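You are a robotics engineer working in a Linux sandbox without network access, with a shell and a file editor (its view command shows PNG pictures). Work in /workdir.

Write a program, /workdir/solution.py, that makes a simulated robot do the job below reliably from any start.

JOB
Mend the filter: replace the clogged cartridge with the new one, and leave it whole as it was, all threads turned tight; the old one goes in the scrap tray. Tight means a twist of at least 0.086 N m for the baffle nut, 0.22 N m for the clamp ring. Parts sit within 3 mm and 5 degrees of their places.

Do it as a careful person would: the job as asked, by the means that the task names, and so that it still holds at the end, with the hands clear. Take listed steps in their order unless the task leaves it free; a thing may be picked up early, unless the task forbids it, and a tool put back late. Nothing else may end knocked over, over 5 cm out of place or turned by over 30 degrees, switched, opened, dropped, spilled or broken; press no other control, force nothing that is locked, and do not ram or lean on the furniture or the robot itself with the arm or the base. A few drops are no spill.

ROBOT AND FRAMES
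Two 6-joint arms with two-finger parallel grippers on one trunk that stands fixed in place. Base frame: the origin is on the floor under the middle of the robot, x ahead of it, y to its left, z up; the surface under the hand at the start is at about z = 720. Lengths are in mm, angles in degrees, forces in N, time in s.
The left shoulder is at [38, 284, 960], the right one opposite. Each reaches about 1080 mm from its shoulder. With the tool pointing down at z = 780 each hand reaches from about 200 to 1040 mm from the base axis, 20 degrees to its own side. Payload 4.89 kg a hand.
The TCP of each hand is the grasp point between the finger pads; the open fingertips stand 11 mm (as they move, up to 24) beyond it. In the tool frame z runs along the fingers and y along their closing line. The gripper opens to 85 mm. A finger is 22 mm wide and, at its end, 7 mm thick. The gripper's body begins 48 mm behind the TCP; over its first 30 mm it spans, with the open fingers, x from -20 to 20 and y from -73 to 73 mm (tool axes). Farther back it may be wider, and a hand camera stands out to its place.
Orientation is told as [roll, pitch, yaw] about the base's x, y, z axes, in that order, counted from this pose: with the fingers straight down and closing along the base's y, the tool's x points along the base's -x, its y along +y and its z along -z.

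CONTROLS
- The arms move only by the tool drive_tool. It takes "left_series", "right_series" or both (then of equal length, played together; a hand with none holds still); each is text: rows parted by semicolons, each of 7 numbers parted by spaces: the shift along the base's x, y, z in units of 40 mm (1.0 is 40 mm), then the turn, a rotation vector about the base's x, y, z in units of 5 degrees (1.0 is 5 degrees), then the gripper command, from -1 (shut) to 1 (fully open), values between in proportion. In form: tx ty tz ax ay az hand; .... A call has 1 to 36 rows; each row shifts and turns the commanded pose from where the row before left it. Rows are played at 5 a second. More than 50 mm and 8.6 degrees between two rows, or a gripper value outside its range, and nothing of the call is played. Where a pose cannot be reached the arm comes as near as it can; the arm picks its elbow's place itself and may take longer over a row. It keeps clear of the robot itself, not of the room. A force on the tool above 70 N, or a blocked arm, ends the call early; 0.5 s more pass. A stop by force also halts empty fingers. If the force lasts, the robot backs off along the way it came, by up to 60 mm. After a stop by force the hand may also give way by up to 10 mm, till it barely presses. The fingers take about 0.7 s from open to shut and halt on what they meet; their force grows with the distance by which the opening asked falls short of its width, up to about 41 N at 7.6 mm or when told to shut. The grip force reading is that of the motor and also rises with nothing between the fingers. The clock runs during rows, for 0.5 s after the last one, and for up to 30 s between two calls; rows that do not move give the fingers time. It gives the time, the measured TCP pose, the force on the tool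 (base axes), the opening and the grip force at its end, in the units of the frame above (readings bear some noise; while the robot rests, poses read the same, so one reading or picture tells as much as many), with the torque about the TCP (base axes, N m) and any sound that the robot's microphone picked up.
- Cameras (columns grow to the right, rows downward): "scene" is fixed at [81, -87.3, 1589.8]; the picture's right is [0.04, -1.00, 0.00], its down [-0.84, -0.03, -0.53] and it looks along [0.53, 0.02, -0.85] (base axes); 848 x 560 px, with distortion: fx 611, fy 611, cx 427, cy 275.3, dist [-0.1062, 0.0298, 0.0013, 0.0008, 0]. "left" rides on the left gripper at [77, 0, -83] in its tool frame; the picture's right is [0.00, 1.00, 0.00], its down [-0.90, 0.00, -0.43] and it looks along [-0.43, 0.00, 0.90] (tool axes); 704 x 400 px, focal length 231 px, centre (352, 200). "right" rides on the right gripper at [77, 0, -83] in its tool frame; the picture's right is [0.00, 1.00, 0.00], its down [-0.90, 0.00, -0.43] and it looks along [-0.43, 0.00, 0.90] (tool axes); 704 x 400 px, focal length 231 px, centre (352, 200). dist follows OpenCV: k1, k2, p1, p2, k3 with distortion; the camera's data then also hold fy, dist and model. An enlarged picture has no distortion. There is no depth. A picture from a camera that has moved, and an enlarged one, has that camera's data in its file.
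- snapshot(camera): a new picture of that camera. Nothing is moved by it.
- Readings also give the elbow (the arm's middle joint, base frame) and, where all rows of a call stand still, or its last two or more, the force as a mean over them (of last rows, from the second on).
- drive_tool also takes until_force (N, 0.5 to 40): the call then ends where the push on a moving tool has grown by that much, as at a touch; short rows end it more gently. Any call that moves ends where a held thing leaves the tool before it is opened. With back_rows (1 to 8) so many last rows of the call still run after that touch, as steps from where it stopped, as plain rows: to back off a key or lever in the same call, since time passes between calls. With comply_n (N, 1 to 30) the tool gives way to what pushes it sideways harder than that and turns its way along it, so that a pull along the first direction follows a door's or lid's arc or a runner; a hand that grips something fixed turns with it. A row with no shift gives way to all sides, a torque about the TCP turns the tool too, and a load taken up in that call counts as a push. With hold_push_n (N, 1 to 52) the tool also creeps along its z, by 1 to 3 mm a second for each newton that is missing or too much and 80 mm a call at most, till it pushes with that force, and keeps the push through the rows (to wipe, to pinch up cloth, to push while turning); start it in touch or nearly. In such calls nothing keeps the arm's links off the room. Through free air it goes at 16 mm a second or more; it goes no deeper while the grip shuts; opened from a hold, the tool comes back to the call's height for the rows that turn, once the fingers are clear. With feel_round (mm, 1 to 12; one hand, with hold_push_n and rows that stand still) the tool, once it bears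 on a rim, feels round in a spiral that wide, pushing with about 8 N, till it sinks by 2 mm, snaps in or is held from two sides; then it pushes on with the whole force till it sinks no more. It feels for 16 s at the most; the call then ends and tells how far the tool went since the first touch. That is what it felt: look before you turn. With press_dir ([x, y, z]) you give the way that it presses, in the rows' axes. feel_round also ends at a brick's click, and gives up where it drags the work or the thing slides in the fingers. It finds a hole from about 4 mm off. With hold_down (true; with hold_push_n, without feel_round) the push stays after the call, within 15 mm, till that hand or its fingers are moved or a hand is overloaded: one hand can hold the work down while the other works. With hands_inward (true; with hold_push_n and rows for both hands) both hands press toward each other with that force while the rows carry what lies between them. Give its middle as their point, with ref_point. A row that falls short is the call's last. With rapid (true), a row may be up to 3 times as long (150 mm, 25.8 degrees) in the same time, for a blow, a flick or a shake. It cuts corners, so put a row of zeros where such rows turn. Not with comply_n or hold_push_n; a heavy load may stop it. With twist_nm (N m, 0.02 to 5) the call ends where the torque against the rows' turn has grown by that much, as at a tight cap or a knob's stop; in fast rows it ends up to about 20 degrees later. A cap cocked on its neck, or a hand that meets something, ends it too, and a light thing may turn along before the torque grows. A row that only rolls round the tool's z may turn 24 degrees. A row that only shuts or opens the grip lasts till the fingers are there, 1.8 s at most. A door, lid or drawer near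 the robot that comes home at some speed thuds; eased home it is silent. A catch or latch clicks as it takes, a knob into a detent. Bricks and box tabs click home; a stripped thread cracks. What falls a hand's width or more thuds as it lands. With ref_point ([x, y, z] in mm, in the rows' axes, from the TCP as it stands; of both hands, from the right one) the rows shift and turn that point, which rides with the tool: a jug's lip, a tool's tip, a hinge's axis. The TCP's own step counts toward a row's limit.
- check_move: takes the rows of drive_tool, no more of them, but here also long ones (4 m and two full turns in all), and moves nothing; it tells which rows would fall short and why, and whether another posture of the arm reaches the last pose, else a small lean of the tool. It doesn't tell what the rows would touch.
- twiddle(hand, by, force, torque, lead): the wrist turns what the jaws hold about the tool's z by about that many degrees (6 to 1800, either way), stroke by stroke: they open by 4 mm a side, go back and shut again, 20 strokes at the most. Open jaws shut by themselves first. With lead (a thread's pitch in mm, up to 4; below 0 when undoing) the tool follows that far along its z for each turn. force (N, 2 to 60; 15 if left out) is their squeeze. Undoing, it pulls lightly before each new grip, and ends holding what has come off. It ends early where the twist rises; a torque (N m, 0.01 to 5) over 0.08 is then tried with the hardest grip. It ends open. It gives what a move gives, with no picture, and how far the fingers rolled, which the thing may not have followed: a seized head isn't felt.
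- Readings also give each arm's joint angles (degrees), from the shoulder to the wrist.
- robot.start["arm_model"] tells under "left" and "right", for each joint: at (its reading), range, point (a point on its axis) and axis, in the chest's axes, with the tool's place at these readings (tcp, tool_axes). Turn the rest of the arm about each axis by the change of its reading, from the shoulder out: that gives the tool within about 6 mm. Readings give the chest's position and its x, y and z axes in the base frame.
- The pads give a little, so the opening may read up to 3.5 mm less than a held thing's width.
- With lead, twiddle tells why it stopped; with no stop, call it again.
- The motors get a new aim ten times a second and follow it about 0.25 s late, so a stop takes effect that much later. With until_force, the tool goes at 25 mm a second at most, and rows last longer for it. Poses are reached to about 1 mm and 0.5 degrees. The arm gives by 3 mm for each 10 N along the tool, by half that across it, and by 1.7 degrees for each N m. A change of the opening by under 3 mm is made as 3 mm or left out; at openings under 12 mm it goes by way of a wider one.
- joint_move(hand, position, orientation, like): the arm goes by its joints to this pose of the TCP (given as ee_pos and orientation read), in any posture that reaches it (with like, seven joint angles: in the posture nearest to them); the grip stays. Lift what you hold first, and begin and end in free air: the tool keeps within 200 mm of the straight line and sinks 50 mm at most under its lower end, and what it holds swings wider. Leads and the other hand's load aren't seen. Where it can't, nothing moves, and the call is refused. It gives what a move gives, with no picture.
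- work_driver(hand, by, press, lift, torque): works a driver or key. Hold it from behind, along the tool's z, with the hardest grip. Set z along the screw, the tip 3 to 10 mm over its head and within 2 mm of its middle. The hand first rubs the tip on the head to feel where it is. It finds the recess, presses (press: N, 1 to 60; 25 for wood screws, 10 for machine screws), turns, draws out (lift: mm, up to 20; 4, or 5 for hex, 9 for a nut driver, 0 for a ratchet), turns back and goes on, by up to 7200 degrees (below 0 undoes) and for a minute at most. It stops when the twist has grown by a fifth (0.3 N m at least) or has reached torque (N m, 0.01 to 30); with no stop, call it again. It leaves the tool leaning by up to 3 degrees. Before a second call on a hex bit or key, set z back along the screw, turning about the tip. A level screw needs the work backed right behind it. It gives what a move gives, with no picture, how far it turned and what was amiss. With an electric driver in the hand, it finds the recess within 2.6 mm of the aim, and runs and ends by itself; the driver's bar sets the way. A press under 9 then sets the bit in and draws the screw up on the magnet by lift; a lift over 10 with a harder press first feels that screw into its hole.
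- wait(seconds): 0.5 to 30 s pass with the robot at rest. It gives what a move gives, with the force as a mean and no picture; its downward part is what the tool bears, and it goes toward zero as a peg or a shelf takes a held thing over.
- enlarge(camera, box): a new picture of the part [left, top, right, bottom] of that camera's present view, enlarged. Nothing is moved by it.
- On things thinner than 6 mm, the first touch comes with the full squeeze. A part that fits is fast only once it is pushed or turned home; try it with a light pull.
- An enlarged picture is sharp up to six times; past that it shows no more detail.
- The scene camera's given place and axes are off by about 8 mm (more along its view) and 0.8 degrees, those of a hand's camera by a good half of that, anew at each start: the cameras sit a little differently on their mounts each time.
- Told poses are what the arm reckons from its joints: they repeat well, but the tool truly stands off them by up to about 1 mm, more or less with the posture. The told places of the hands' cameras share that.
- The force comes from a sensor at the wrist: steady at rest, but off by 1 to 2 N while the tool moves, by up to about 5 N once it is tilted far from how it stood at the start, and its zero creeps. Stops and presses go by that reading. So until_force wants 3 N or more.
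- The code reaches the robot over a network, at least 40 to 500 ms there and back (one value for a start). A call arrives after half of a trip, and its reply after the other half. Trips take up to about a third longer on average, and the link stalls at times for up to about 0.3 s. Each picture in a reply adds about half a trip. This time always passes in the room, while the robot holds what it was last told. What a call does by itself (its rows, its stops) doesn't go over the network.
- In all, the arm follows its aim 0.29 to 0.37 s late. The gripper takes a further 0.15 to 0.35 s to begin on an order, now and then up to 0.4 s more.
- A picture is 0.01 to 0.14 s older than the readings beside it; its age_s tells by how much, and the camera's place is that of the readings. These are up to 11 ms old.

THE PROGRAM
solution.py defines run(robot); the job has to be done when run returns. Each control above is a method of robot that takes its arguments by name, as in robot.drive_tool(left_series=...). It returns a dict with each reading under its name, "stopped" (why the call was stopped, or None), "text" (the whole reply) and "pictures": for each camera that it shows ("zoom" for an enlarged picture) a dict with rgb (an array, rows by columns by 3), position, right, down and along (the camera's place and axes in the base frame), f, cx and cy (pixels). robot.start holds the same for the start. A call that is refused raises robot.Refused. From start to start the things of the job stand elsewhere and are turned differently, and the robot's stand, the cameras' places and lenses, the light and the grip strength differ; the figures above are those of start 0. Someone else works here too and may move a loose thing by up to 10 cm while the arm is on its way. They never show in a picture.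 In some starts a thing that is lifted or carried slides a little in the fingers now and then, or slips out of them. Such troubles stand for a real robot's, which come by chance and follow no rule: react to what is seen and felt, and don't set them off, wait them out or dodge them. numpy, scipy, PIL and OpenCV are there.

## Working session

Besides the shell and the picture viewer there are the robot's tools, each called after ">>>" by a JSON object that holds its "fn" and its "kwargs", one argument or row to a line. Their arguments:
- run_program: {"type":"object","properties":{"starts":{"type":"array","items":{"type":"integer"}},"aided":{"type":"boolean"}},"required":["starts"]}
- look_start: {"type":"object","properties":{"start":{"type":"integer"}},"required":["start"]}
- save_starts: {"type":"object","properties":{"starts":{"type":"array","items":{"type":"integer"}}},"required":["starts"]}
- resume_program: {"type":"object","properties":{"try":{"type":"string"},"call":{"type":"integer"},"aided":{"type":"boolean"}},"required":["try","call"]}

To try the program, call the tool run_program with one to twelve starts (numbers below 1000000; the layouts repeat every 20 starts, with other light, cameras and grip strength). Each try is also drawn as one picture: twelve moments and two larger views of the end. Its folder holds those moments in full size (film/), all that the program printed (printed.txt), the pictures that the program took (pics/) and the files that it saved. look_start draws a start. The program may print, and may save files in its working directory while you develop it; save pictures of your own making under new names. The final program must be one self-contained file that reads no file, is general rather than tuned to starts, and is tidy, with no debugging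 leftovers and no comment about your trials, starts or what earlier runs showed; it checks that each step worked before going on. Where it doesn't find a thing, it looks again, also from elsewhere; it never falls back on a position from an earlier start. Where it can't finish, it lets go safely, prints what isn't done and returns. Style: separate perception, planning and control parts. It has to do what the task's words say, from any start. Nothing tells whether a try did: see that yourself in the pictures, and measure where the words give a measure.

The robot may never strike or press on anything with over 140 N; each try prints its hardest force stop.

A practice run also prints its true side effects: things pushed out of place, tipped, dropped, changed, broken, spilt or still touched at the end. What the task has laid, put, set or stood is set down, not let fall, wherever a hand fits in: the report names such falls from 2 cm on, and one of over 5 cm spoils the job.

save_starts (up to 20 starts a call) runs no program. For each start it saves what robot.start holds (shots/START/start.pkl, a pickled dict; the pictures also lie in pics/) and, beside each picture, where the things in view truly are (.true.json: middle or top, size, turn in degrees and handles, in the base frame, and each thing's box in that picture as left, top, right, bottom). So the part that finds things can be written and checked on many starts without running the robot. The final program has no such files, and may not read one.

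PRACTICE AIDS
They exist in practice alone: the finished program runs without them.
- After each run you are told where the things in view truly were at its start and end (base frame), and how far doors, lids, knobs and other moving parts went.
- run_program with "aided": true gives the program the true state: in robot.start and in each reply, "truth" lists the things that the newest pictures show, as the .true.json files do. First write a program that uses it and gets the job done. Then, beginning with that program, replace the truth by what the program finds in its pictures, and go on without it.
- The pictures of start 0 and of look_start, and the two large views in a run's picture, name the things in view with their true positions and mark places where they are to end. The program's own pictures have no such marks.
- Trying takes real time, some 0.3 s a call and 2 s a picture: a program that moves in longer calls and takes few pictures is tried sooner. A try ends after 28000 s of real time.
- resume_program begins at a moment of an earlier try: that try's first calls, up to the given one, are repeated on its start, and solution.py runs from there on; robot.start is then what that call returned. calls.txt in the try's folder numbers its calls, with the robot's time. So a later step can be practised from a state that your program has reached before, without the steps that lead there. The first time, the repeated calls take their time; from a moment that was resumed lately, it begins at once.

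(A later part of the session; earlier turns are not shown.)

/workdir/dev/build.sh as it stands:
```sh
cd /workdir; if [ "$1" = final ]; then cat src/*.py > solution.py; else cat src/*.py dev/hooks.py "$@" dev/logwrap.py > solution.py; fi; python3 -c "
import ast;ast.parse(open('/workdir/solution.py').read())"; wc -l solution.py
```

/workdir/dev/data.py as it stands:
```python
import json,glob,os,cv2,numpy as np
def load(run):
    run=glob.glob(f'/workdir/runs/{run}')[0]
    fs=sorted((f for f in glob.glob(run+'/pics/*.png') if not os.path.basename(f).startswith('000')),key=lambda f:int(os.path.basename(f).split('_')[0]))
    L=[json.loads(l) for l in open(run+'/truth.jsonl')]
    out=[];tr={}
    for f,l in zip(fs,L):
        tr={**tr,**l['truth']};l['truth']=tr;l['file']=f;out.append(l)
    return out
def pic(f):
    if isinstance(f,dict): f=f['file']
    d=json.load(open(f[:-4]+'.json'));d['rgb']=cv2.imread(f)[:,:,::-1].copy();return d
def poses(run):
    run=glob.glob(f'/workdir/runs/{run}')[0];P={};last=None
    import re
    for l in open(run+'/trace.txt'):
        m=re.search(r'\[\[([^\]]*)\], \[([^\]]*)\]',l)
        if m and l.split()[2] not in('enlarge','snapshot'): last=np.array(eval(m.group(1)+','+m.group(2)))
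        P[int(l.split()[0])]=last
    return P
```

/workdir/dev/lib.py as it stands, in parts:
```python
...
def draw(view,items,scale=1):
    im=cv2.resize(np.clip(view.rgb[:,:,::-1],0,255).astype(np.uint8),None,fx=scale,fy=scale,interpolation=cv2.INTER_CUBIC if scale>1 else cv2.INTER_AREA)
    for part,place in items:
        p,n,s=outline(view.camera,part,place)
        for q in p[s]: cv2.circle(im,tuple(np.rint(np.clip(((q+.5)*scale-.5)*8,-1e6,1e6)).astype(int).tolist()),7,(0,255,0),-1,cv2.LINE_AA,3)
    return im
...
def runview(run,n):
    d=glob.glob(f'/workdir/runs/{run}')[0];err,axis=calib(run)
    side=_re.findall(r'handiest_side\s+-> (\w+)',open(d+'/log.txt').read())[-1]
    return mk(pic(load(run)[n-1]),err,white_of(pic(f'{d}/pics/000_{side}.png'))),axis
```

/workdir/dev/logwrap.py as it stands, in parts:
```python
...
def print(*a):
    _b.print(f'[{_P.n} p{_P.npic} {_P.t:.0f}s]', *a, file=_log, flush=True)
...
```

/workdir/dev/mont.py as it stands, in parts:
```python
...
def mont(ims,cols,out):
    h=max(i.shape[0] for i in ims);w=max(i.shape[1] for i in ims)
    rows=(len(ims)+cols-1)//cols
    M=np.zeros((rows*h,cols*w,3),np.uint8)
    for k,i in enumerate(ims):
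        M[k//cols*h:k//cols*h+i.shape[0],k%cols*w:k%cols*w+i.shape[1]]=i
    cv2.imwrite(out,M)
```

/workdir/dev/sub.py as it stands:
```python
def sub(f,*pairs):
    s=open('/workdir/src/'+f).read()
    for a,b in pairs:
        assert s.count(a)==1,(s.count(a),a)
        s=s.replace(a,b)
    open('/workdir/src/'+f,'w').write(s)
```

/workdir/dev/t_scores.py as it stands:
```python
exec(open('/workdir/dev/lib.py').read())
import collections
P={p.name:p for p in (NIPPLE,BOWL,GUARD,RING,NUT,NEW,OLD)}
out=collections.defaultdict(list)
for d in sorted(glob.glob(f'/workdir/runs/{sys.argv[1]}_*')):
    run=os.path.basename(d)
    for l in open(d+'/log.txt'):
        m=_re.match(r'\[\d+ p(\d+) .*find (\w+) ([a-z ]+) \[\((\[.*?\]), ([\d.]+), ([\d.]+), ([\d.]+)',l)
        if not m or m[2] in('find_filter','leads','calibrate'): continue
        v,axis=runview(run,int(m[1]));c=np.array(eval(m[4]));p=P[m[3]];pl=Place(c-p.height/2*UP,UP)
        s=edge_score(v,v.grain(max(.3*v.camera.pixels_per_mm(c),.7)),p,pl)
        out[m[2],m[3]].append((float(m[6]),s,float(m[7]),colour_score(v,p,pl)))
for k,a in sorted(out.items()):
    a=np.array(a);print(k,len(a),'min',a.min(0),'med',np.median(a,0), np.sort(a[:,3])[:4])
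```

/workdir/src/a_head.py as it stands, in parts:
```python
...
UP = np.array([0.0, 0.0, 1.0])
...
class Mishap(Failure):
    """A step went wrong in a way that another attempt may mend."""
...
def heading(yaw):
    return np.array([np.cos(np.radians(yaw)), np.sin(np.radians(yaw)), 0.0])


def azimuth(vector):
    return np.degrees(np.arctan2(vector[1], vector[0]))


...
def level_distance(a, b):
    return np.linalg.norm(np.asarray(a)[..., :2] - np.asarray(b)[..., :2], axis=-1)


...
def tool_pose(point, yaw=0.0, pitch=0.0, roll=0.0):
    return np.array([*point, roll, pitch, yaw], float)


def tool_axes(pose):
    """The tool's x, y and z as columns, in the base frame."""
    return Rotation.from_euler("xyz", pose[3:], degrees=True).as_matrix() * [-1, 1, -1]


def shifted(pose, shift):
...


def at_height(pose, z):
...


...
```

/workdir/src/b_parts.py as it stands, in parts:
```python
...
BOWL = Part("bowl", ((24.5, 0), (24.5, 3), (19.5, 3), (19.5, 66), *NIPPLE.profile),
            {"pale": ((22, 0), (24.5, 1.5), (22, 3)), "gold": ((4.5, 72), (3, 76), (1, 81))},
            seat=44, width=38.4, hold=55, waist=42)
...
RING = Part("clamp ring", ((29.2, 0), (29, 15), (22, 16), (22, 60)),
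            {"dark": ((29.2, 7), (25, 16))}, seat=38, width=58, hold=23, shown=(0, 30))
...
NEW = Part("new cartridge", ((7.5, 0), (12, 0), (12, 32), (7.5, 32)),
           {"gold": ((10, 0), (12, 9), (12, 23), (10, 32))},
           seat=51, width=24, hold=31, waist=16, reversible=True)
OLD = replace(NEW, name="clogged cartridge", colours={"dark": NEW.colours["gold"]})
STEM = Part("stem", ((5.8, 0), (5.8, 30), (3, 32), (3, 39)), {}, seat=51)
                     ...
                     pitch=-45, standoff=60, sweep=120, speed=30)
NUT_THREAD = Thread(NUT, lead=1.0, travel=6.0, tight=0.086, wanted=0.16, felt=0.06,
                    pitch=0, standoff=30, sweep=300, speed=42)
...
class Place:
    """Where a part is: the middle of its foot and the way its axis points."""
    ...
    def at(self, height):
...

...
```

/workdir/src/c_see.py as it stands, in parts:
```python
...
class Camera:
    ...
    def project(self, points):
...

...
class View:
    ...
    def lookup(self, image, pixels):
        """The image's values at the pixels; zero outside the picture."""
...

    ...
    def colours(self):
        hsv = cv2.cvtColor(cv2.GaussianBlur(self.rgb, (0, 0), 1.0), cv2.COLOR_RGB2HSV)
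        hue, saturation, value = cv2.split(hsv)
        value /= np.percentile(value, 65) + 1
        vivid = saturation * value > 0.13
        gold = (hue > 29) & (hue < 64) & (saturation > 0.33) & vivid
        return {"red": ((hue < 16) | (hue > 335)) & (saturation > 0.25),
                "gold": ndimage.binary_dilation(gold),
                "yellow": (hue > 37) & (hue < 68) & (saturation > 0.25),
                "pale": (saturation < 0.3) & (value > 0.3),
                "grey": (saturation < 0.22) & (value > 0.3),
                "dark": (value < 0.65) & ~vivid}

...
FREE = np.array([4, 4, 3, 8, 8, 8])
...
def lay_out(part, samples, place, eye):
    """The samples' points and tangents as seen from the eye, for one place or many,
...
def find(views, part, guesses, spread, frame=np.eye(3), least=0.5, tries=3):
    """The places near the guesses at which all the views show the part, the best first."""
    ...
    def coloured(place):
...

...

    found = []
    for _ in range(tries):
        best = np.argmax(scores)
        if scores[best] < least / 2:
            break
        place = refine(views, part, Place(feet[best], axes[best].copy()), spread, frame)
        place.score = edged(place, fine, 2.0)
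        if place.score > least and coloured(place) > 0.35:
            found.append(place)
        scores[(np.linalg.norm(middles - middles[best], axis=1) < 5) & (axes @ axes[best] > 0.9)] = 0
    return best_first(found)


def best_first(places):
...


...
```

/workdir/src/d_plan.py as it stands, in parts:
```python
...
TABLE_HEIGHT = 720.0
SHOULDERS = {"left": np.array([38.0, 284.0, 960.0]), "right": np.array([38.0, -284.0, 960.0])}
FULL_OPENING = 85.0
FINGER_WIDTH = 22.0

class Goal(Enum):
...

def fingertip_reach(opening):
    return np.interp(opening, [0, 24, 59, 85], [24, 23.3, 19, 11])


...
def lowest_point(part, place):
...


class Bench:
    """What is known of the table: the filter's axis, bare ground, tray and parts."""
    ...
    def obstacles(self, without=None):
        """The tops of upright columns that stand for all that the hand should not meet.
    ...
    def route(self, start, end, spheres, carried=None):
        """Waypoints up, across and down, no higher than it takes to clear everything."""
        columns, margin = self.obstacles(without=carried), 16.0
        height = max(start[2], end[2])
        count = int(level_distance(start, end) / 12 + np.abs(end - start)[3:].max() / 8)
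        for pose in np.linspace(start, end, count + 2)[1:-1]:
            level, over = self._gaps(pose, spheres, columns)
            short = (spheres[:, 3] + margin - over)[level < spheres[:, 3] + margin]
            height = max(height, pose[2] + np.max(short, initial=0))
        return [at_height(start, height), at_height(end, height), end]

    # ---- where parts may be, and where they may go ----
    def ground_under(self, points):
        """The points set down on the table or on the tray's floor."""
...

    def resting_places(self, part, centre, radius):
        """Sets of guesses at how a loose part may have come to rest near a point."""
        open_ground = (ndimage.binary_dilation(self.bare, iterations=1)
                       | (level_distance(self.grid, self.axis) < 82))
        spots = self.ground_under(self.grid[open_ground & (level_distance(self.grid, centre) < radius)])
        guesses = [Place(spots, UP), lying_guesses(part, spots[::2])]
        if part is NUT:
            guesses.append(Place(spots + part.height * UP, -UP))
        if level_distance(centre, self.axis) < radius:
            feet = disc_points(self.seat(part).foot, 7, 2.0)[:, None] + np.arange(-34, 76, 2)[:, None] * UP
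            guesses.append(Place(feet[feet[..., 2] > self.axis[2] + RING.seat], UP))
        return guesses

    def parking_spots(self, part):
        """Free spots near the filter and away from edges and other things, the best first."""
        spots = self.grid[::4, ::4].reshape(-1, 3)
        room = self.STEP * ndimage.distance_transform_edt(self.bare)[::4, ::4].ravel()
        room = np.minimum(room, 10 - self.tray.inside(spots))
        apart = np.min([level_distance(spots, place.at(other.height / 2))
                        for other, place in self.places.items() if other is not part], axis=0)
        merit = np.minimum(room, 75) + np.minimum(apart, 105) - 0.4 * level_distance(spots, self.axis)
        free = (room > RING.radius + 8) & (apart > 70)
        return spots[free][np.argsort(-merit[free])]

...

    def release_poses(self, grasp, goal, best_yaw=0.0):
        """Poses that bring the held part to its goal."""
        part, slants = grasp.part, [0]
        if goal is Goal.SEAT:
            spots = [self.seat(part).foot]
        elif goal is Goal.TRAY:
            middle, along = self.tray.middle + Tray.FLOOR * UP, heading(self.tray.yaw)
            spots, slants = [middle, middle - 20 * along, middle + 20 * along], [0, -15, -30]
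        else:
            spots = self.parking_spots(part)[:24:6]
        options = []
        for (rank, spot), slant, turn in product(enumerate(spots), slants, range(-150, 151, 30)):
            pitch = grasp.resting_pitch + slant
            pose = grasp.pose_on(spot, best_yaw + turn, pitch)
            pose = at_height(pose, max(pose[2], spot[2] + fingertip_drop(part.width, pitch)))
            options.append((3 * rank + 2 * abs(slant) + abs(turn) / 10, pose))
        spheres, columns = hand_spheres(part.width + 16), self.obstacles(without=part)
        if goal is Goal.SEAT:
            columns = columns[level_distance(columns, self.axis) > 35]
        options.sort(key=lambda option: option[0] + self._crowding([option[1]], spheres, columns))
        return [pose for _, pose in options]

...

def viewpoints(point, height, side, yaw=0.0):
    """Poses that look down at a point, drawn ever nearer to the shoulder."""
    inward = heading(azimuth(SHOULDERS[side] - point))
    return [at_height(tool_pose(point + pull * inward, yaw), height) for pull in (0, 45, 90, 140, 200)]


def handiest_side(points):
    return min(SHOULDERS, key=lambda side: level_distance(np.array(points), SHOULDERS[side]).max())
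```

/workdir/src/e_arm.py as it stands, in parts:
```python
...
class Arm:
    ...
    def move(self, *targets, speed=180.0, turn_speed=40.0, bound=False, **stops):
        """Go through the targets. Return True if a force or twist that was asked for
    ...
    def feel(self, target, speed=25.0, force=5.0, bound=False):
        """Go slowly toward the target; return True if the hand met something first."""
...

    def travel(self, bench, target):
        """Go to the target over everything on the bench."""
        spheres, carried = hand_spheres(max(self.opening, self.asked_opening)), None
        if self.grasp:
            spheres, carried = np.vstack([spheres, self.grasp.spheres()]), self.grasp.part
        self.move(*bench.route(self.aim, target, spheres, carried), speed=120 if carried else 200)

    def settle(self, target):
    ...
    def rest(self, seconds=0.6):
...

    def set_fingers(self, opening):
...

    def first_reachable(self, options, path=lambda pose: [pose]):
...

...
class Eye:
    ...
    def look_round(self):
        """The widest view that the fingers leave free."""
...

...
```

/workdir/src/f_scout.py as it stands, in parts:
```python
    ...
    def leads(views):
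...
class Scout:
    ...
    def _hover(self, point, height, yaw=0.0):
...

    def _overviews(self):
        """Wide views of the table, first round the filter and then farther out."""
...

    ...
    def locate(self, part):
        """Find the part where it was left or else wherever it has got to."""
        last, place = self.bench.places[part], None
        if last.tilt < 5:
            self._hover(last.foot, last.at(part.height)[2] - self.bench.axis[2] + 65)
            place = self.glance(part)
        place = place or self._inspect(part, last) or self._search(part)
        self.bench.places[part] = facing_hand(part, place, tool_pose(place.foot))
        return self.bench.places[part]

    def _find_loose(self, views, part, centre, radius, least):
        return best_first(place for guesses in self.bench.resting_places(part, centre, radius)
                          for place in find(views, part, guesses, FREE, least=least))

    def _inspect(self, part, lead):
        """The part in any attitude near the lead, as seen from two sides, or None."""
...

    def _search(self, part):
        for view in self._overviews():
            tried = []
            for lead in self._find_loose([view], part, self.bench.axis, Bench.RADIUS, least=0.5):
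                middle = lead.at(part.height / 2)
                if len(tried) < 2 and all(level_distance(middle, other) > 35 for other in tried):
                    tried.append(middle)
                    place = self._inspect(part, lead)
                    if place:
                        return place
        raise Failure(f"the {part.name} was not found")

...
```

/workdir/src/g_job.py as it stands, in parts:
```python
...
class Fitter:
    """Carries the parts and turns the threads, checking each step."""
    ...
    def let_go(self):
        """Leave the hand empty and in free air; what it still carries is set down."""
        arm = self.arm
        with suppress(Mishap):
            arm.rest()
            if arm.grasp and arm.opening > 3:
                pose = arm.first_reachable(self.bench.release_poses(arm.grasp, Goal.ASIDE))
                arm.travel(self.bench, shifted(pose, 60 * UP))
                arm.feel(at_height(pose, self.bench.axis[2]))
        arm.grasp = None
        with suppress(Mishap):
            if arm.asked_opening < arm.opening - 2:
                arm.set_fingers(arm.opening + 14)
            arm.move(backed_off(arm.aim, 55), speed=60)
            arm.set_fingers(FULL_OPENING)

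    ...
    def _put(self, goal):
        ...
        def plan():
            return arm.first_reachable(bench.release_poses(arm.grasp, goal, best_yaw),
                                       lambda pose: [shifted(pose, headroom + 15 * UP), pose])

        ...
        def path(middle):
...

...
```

```bash
cd /workdir && cat > /tmp/c.py <<'EOF'
exec(open('/workdir/dev/lib.py').read())
ims=[]
for n,c in ((43,[708.2, 61.9, 740.1]),(30,[706.9, 61.8, 779.1]),(55,[722.9, -97.2, 736.0]),(57,[583.7, -17.5, 843.5])):
        v,axis=runview('023_start23',n);pl=Place(np.array(c)-16*UP,UP)
        samples=np.array([(r,z,k*np.pi/4,0) for r,z in NEW.colours['gold'] for k in range(8)])
        pts,_,s=lay_out(NEW,samples,pl,v.camera.eye);px=v.camera.project(pts[s])
        hsv=cv2.cvtColor(cv2.GaussianBlur(v.rgb,(0,0),1.0),cv2.COLOR_RGB2HSV);print(np.percentile(hsv[...,2],65));hsv[...,2]/=np.percentile(hsv[...,2],65)+1
        for i in range(3):print(v.lookup(hsv[...,i],px))
        im=draw(v,[])
        for p in px: cv2.circle(im,(int(p[0]),int(p[1])),2,(0,255,0),-1)
        ims.append(im)
mont(ims,2,'/workdir/dev/m.png')
EOF
python3 /tmp/c.py
```

```text
187.3967
[37.16 39.93 37.93 34.56 39.17 38.7  33.21 28.98 28.57 28.12 30.13 28.94 27.94 28.24]
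[0.66 0.82 0.65 0.62 0.73 0.68 0.24 0.19 0.16 0.18 0.2  0.16 0.26 0.27]
[0.22 0.26 0.35 0.23 0.27 0.36 0.2  0.3  0.33 0.34 0.38 0.35 0.26 0.19]
173.98686
[32.85 35.71 37.39 33.35 31.25 35.49 30.76 35.58 25.99 28.73 29.25 27.31 23.93 32.87]
[0.55 0.65 0.65 0.52 0.53 0.5  0.28 0.24 0.13 0.16 0.16 0.15 0.21 0.26]
[0.26 0.21 0.35 0.28 0.08 0.25 0.14 0.14 0.2  0.26 0.29 0.14 0.09 0.12]
167.76617
[37.43 36.63 35.7  37.53 36.71 36.16 37.2  36.69 38.38 38.61 39.42 38.66 37.05 36.9 ]
[0.56 0.48 0.5  0.57 0.5  0.53 0.59 0.57 0.55 0.54 0.54 0.54 0.59 0.6 ]
[0.51 0.45 0.64 0.62 0.54 0.72 0.71 0.74 0.95 1.02 1.09 1.02 0.63 0.68]
163.40054
[37.57 37.4  35.64 37.69 39.   36.16 37.16 37.21 36.69 36.49 37.41 36.2  36.77 38.18]
[0.57 0.44 0.54 0.58 0.58 0.58 0.58 0.56 0.5  0.5  0.52 0.53 0.61 0.59]
[0.82 0.39 0.78 0.83 0.25 0.69 0.53 0.42 0.58 0.66 0.86 0.51 0.26 0.45]
```

View /workdir/dev/m.png

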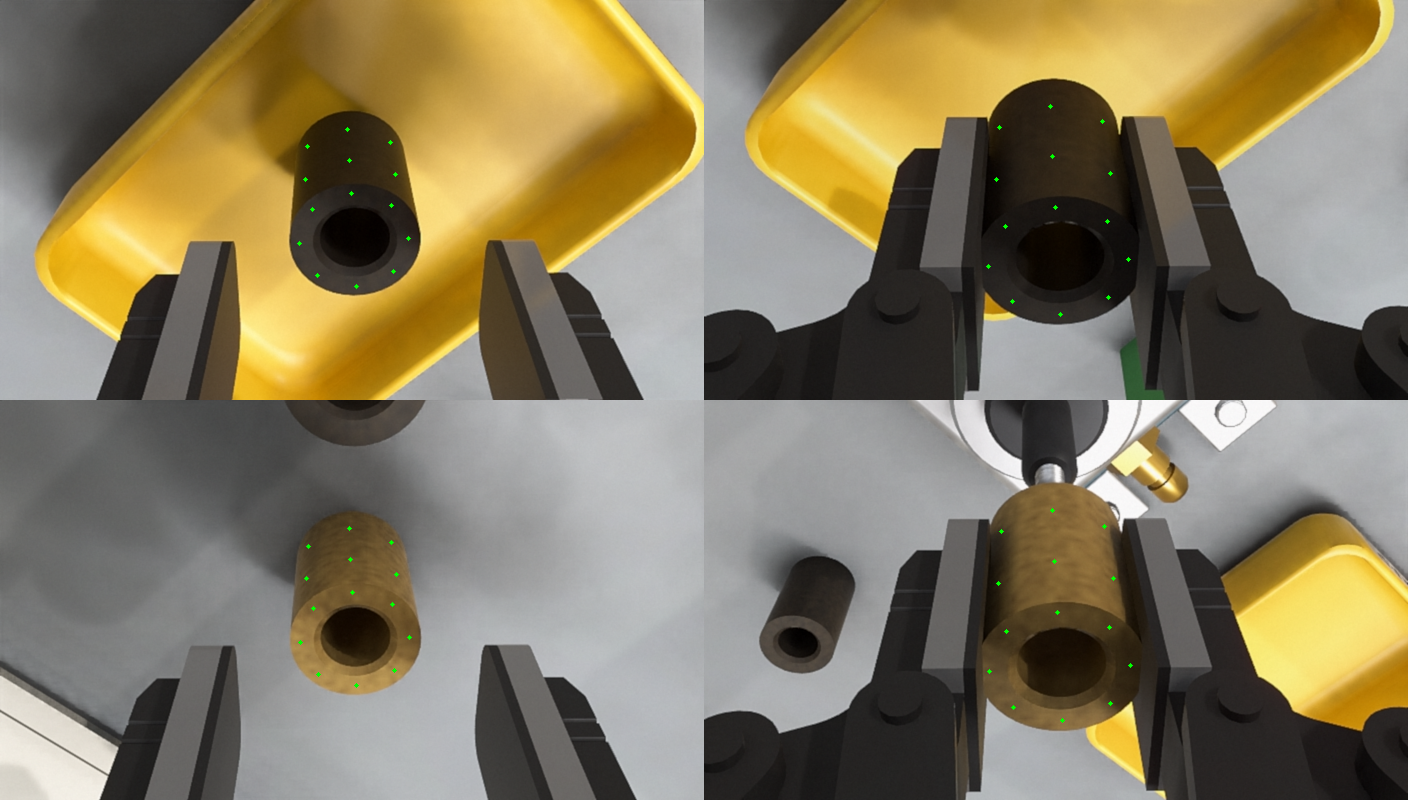

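```bash
cd /workdir && cat > /tmp/p.py <<'EOF'
import sys;sys.path.insert(0,'/workdir/dev')
from sub import sub
sub('b_parts.py',
('{"gold": ((10, 0)','{"bronze": ((10, 0)'),('NEW.colours["gold"]','NEW.colours["bronze"]'),
('"gold": ((4.5','"brass": ((4.5'),("felt=0.06","felt=0.085"))
sub('c_see.py',
('''        vivid = saturation * value > 0.13
        gold = (hue > 29) & (hue < 64) & (saturation > 0.33) & vivid
''','''        golden = (hue > 29) & (hue < 64) & (saturation > 0.33)
'''),
('''                "gold": ndimage.binary_dilation(gold),
''','''                "brass": ndimage.binary_dilation(golden),
                "bronze": ndimage.binary_dilation(golden & (value > 0.4)),
'''),
('''"dark": (value < 0.65) & ~vivid}''','''"dark": value < np.where(golden, 0.42, 0.65)}'''),
("coloured(place) > 0.35:","coloured(place) > 0.45:"))
sub('d_plan.py',
('''SHOULDERS = {"left": np.array([38.0, 284.0, 960.0]), "right": np.array([38.0, -284.0, 960.0])}
''','''SHOULDERS = {"left": np.array([38.0, 284.0, 960.0]), "right": np.array([38.0, -284.0, 960.0])}
SWIVELS = {"left": np.array([60.0, 420.0, 960.0]), "right": np.array([60.0, -420.0, 960.0])}
'''),
('''def fingertip_reach(opening):
''','''def spare_reach(points, side, pointing=-UP):
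    """How much farther out the arm could stretch with its tool at the points."""
    links, side_step, wrist_link, hand = 817.0, 134.0, 100.0, 242.0
    wrist = points - hand * pointing - SWIVELS[side]
    stretch = np.sqrt(links ** 2 - wrist[..., 2] ** 2) - wrist_link * pointing[2]
    return np.hypot(stretch, side_step) - np.linalg.norm(wrist[..., :2], axis=-1)


def drawn_in(pose, side, spare=20.0):
    """The pose, shifted toward the arm if it leaves less reach to spare than this."""
    lack = max(spare - spare_reach(pose[:3], side, tool_axes(pose)[:, 2]), 0)
    return shifted(pose, lack * heading(azimuth(SWIVELS[side] - pose[:3])))


def handiest_side(points):
    return max(SWIVELS, key=lambda side: spare_reach(np.array(points), side).min())


def fingertip_reach(opening):
'''),
('''        """Waypoints up, across and down, no higher than it takes to clear everything."""
        columns, margin = self.obstacles(without=carried), 16.0
        height = max(start[2], end[2])
''','''        """The poses over start and end between which the hand clears everything."""
        columns, margin = self.obstacles(without=carried), 16.0
        height = min(max(start[2], end[2]), self.axis[2] + 200)
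'''),
('''            height = max(height, pose[2] + np.max(short, initial=0))
        return [at_height(start, height), at_height(end, height), end]
''','''            height = np.max(pose[2] + short, initial=height)
        return [at_height(pose, max(pose[2], height)) for pose in (start, end)]
'''),
('''    def resting_places(self, part, centre, radius):
        """Sets of guesses at how a loose part may have come to rest near a point."""
        open_ground = (ndimage.binary_dilation(self.bare, iterations=1)
                       | (level_distance(self.grid, self.axis) < 82))
        spots = self.ground_under(self.grid[open_ground & (level_distance(self.grid, centre) < radius)])
''','''    def _vacant(self, points, part):
        """Whether the filter's head and the other parts leave room for the part there."""
        vacant = level_distance(points, self.axis) > 30 + 0.7 * part.radius
        for other, place in self.places.items():
            if other is not part:
                gap = level_distance(points, place.at(other.height / 2))
                vacant &= gap > 0.7 * (part.radius + other.radius)
        return vacant

    def may_rest(self, part, place):
        """Whether the part could be there: on the filter's head, or else on the ground."""
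        middle = place.at(part.height / 2)
        height = lowest_point(part, place) - self.ground_under(middle)[2]
        from_axis = level_distance(middle, self.axis)
        if from_axis < 30:
            return height > RING.seat - 12
        return self._vacant(middle, part) and -7 < height < (14 if from_axis < 90 else 7)

    def resting_places(self, part, centre, radius):
        """Sets of guesses at how a loose part may have come to rest near a point."""
        open_ground = ndimage.binary_dilation(self.bare) | (level_distance(self.grid, self.axis) < 82)
        spots = self.grid[open_ground & (level_distance(self.grid, centre) < radius)]
        spots = self.ground_under(spots[self._vacant(spots, part)])
'''),
('''    def parking_spots(self, part):
        """Free spots near the filter and away from edges and other things, the best first."""
''','''    def parking_spots(self, part, side):
        """Free spots in easy reach and away from edges and other things, the best first."""
'''),
('''        merit = np.minimum(room, 75) + np.minimum(apart, 105) - 0.4 * level_distance(spots, self.axis)
        free = (room > RING.radius + 8) & (apart > 70)
''','''        spare = spare_reach(spots + 200 * UP, side)
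        merit = (np.minimum(room, 75) + np.minimum(apart, 105) + 0.4 * np.minimum(spare, 120)
                 - 0.4 * level_distance(spots, self.axis))
        free = (room > RING.radius + 8) & (apart > 70) & (spare > 30)
'''),
("def release_poses(self, grasp, goal, best_yaw=0.0):","def release_poses(self, grasp, goal, side, best_yaw=0.0):"),
("self.parking_spots(part)[","self.parking_spots(part, side)["),
('''def viewpoints(point, height, side, yaw=0.0):
    """Poses that look down at a point, drawn ever nearer to the shoulder."""
    inward = heading(azimuth(SHOULDERS[side] - point))
    return [at_height(tool_pose(point + pull * inward, yaw), height) for pull in (0, 45, 90, 140, 200)]


def handiest_side(points):
    return min(SHOULDERS, key=lambda side: level_distance(np.array(points), SHOULDERS[side]).max())
''','''def viewpoints(point, height, side, yaw=0.0):
    """Poses that look down at a point: from right over it if the arm reaches, or from near."""
    best = drawn_in(at_height(tool_pose(point, yaw), height), side)
    easy = at_height(tool_pose(SHOULDERS[side] * [1, 0.5, 1] + [500, 0, 0], yaw), height)
    return [best + share * (easy - best) for share in (0, 0.15, 0.3, 0.5)]
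'''))
sub('e_arm.py',
('''        self.move(*bench.route(self.aim, target, spheres, carried), speed=120 if carried else 200)
''','''        over = [drawn_in(pose, self.side, 5) for pose in bench.route(self.aim, target, spheres, carried)]
        self.move(*over, target, speed=120 if carried else 200)
'''))
sub('f_scout.py',
('''        return best_first(place for guesses in self.bench.resting_places(part, centre, radius)
                          for place in find(views, part, guesses, FREE, least=least))
''','''        return best_first(place for guesses in self.bench.resting_places(part, centre, radius)
                          for place in find(views, part, guesses, FREE, least=least)
                          if self.bench.may_rest(part, place))
'''),
('''    def _search(self, part):
        for view in self._overviews():
            tried = []
            for lead in self._find_loose([view], part, self.bench.axis, Bench.RADIUS, least=0.5):
''','''    def _search(self, part, last):
        """Look round the last place, then all over the table, and follow up the leads."""
        self._hover(last.foot, 260)
        for view in chain([self.eye.look_round()], self._overviews()):
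            tried = []
            for lead in self._find_loose([view], part, self.bench.axis, Bench.RADIUS, least=0.5):
'''),
("self._search(part)\n","self._search(part, last)\n"))
sub('g_job.py',
('''        with suppress(Mishap):
            arm.rest()
            if arm.grasp and arm.opening > 3:
                pose = arm.first_reachable(self.bench.release_poses(arm.grasp, Goal.ASIDE))
                arm.travel(self.bench, shifted(pose, 60 * UP))
                arm.feel(at_height(pose, self.bench.axis[2]))
        arm.grasp = None
''','''        with suppress(Mishap):
            arm.rest()
        if arm.grasp and arm.opening > 3:
            with suppress(Mishap):
                poses = bench.release_poses(arm.grasp, Goal.ASIDE, arm.side)
                arm.travel(bench, shifted(arm.first_reachable(poses), 60 * UP))
            with suppress(Mishap):
                arm.feel(at_height(arm.aim, bench.axis[2]))
            bench.places[arm.grasp.part] = arm.grasp.place(arm.pose)
        arm.grasp = None
'''),
('''what it still carries is set down."""
        arm = self.arm
''','''what it still carries is set down."""
        arm, bench = self.arm, self.bench
'''),
("bench.release_poses(arm.grasp, goal, best_yaw)","bench.release_poses(arm.grasp, goal, arm.side, best_yaw)"))
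EOF
python3 /tmp/p.py; python3 dev/t_scores.py 023; cat dev/t_fall.py; sed -n 1,200p dev/e_collect.py | grep -n "tag" 
```

```text
('check_grasp', 'baffle nut') 23 min [0.56 0.56 0.72 0.72] med [0.63 0.63 0.99 0.99] [0.72 0.81 0.9  0.9 ]
('check_grasp', 'bowl') 24 min [0.65 0.62 0.88 0.87] med [0.69 0.66 0.94 0.94] [0.87 0.88 0.88 0.88]
('check_grasp', 'bowl guard') 25 min [0.75 0.73 0.99 0.92] med [0.81 0.8  0.99 0.99] [0.92 0.99 0.99 0.99]
('check_grasp', 'clogged cartridge') 11 min [0.73 0.73 0.99 0.99] med [0.8  0.81 0.99 0.99] [0.99 0.99 0.99 0.99]
('check_grasp', 'new cartridge') 11 min [0.67 0.68 0.99 0.5 ] med [0.72 0.71 0.99 0.71] [0.5  0.57 0.71 0.71]
('glance', 'baffle nut') 71 min [0.66 0.65 0.99 0.99] med [0.82 0.82 0.99 0.99] [0.99 0.99 0.99 0.99]
('glance', 'bowl') 80 min [0.65 0.64 0.61 0.55] med [0.76 0.76 0.94 0.99] [0.55 0.72 0.88 0.88]
('glance', 'bowl guard') 84 min [0.8  0.79 0.99 0.92] med [0.89 0.88 0.99 0.99] [0.92 0.92 0.92 0.92]
('glance', 'clogged cartridge') 33 min [0.83 0.83 0.99 0.99] med [0.9  0.9  0.99 0.99] [0.99 0.99 0.99 0.99]
('glance', 'new cartridge') 52 min [0.79 0.78 0.43 0.01] med [0.89 0.89 0.99 0.99] [0.01 0.01 0.57 0.57]
('rise_of', 'clamp ring') 54 min [0.54 0.57 0.99 0.99] med [0.58 0.62 0.99 0.99] [0.99 0.99 0.99 0.99]
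('rise_of', 'drain nipple') 2 min [0.58 0.53 1.   1.  ] med [0.64 0.58 1.   1.  ] [1. 1.]
('survey', 'new cartridge') 20 min [0.64 0.66 0.77 0.77] med [0.83 0.85 0.94 0.94] [0.77 0.78 0.83 0.83]
from lib import *
M=pickle.load(open('mounts.pkl','rb'))
N={'bowl guard':GUARD,'filter bowl':BOWL,'baffle nut':NUT,'clogged cartridge':OLD,'new cartridge':NEW}
ims=[]
for s in (20,24,26,29,31,33,36):
    L=load(f'017_start{s}');P=poses(f'017_start{s}');m,c=M[s];seen=set()
    for l in L:
        if not l['tag'].startswith('close') or l['tag'][6:] not in N: continue
        n=l['tag'][6:];part=N[n];w=View(pic(l));w.remount(m);t=l['truth'][n];t0=time.time()
        spots=disc_points(np.array([*t['centre'][:2],c[2]])+[3.3,5,0],40,2)
        f=sorted(find(w,part,Place(spots,UP),np.array([3,3,.3,.5,.5,.5]))+find(w,part,fallen_guesses(part,spots),np.array([3,3,1.5,2,2,10])),key=lambda p:-p.score)
        if f: print(s,n,f[0].at(part.height/2)-t['centre'],round(f[0].tilt,1),t['tilt'],np.array([x.score for x in f]),colour_score(w,part,f[0]).round(2),round(time.time()-t0,1))
        else: print(s,n,'none',t)
        if n not in seen: ims.append(draw(w,[(part,x) for x in f[:1]])[50:350,202:502])
        seen.add(n)
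mont(ims,6,'m.png')
7:    def shot(tag,P=None,k=3):
8:        robot.tag=tag
15:        A.move(tool_pose(c+[dx,0,400]));robot.tag='over';robot.enlarge(camera=side,box=[132,0,572,250])
59:        A.move(tool_pose(c+[dx,0,240]));robot.tag='search';robot.enlarge(camera=side,box=[132,0,572,250])
```

```bash
cd /workdir && python3 - <<'EOF'
import sys;sys.path.insert(0,'/workdir/dev')
from sub import sub
sub('c_see.py',("(value > 0.4))","(value > 0.34))"),("coloured(place) > 0.45:","coloured(place) > 0.35:"))
EOF
python3 dev/t_scores.py 023 | grep new
cat > dev/x_drop.py <<'EOF'

# ---- dev: inject drops ----
_put0=Fitter._put; _state={}
Fitter.ATTEMPTS=16
def _putx(self,goal):
    arm=self.arm;part=arm.grasp.part
    rng=_state.setdefault('rng',np.random.default_rng(int(abs(self.bench.axis.sum())*1000)))
    k=_state.get((part,goal),0)
    if part is NEW and goal is Goal.SEAT and k<3:
        _state[part,goal]=k+1
        if k==0:
            p=shifted(arm.aim,12*UP);p[4]=-40;p[5]=rng.uniform(-60,60);arm.move(p)
        else:
            p=at_height(arm.aim,858);p[:2]+=(self.bench.axis-p[:3])[:2]*(rng.uniform(0,.7) if k==1 else rng.uniform(.75,1));arm.travel(self.bench,p)
        print('DROP again',k,p);arm.set_fingers(40);arm.set_fingers(0);raise Mishap('dev drop')
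    return _put0(self,goal)
Fitter._put=_putx
STEPS=STEPS[:7]
EOF
sh dev/build.sh dev/x_drop.py
```

```text
('check_grasp', 'new cartridge') 11 min [0.67 0.68 0.99 0.78] med [0.72 0.71 0.99 0.85] [0.78 0.85 0.85 0.85]
('glance', 'new cartridge') 52 min [0.79 0.78 0.43 0.01] med [0.89 0.89 0.99 0.99] [0.01 0.15 0.64 0.71]
('survey', 'new cartridge') 20 min [0.64 0.66 0.77 0.77] med [0.83 0.85 0.94 0.94] [0.77 0.78 0.83 0.92]
1591 solution.py
```

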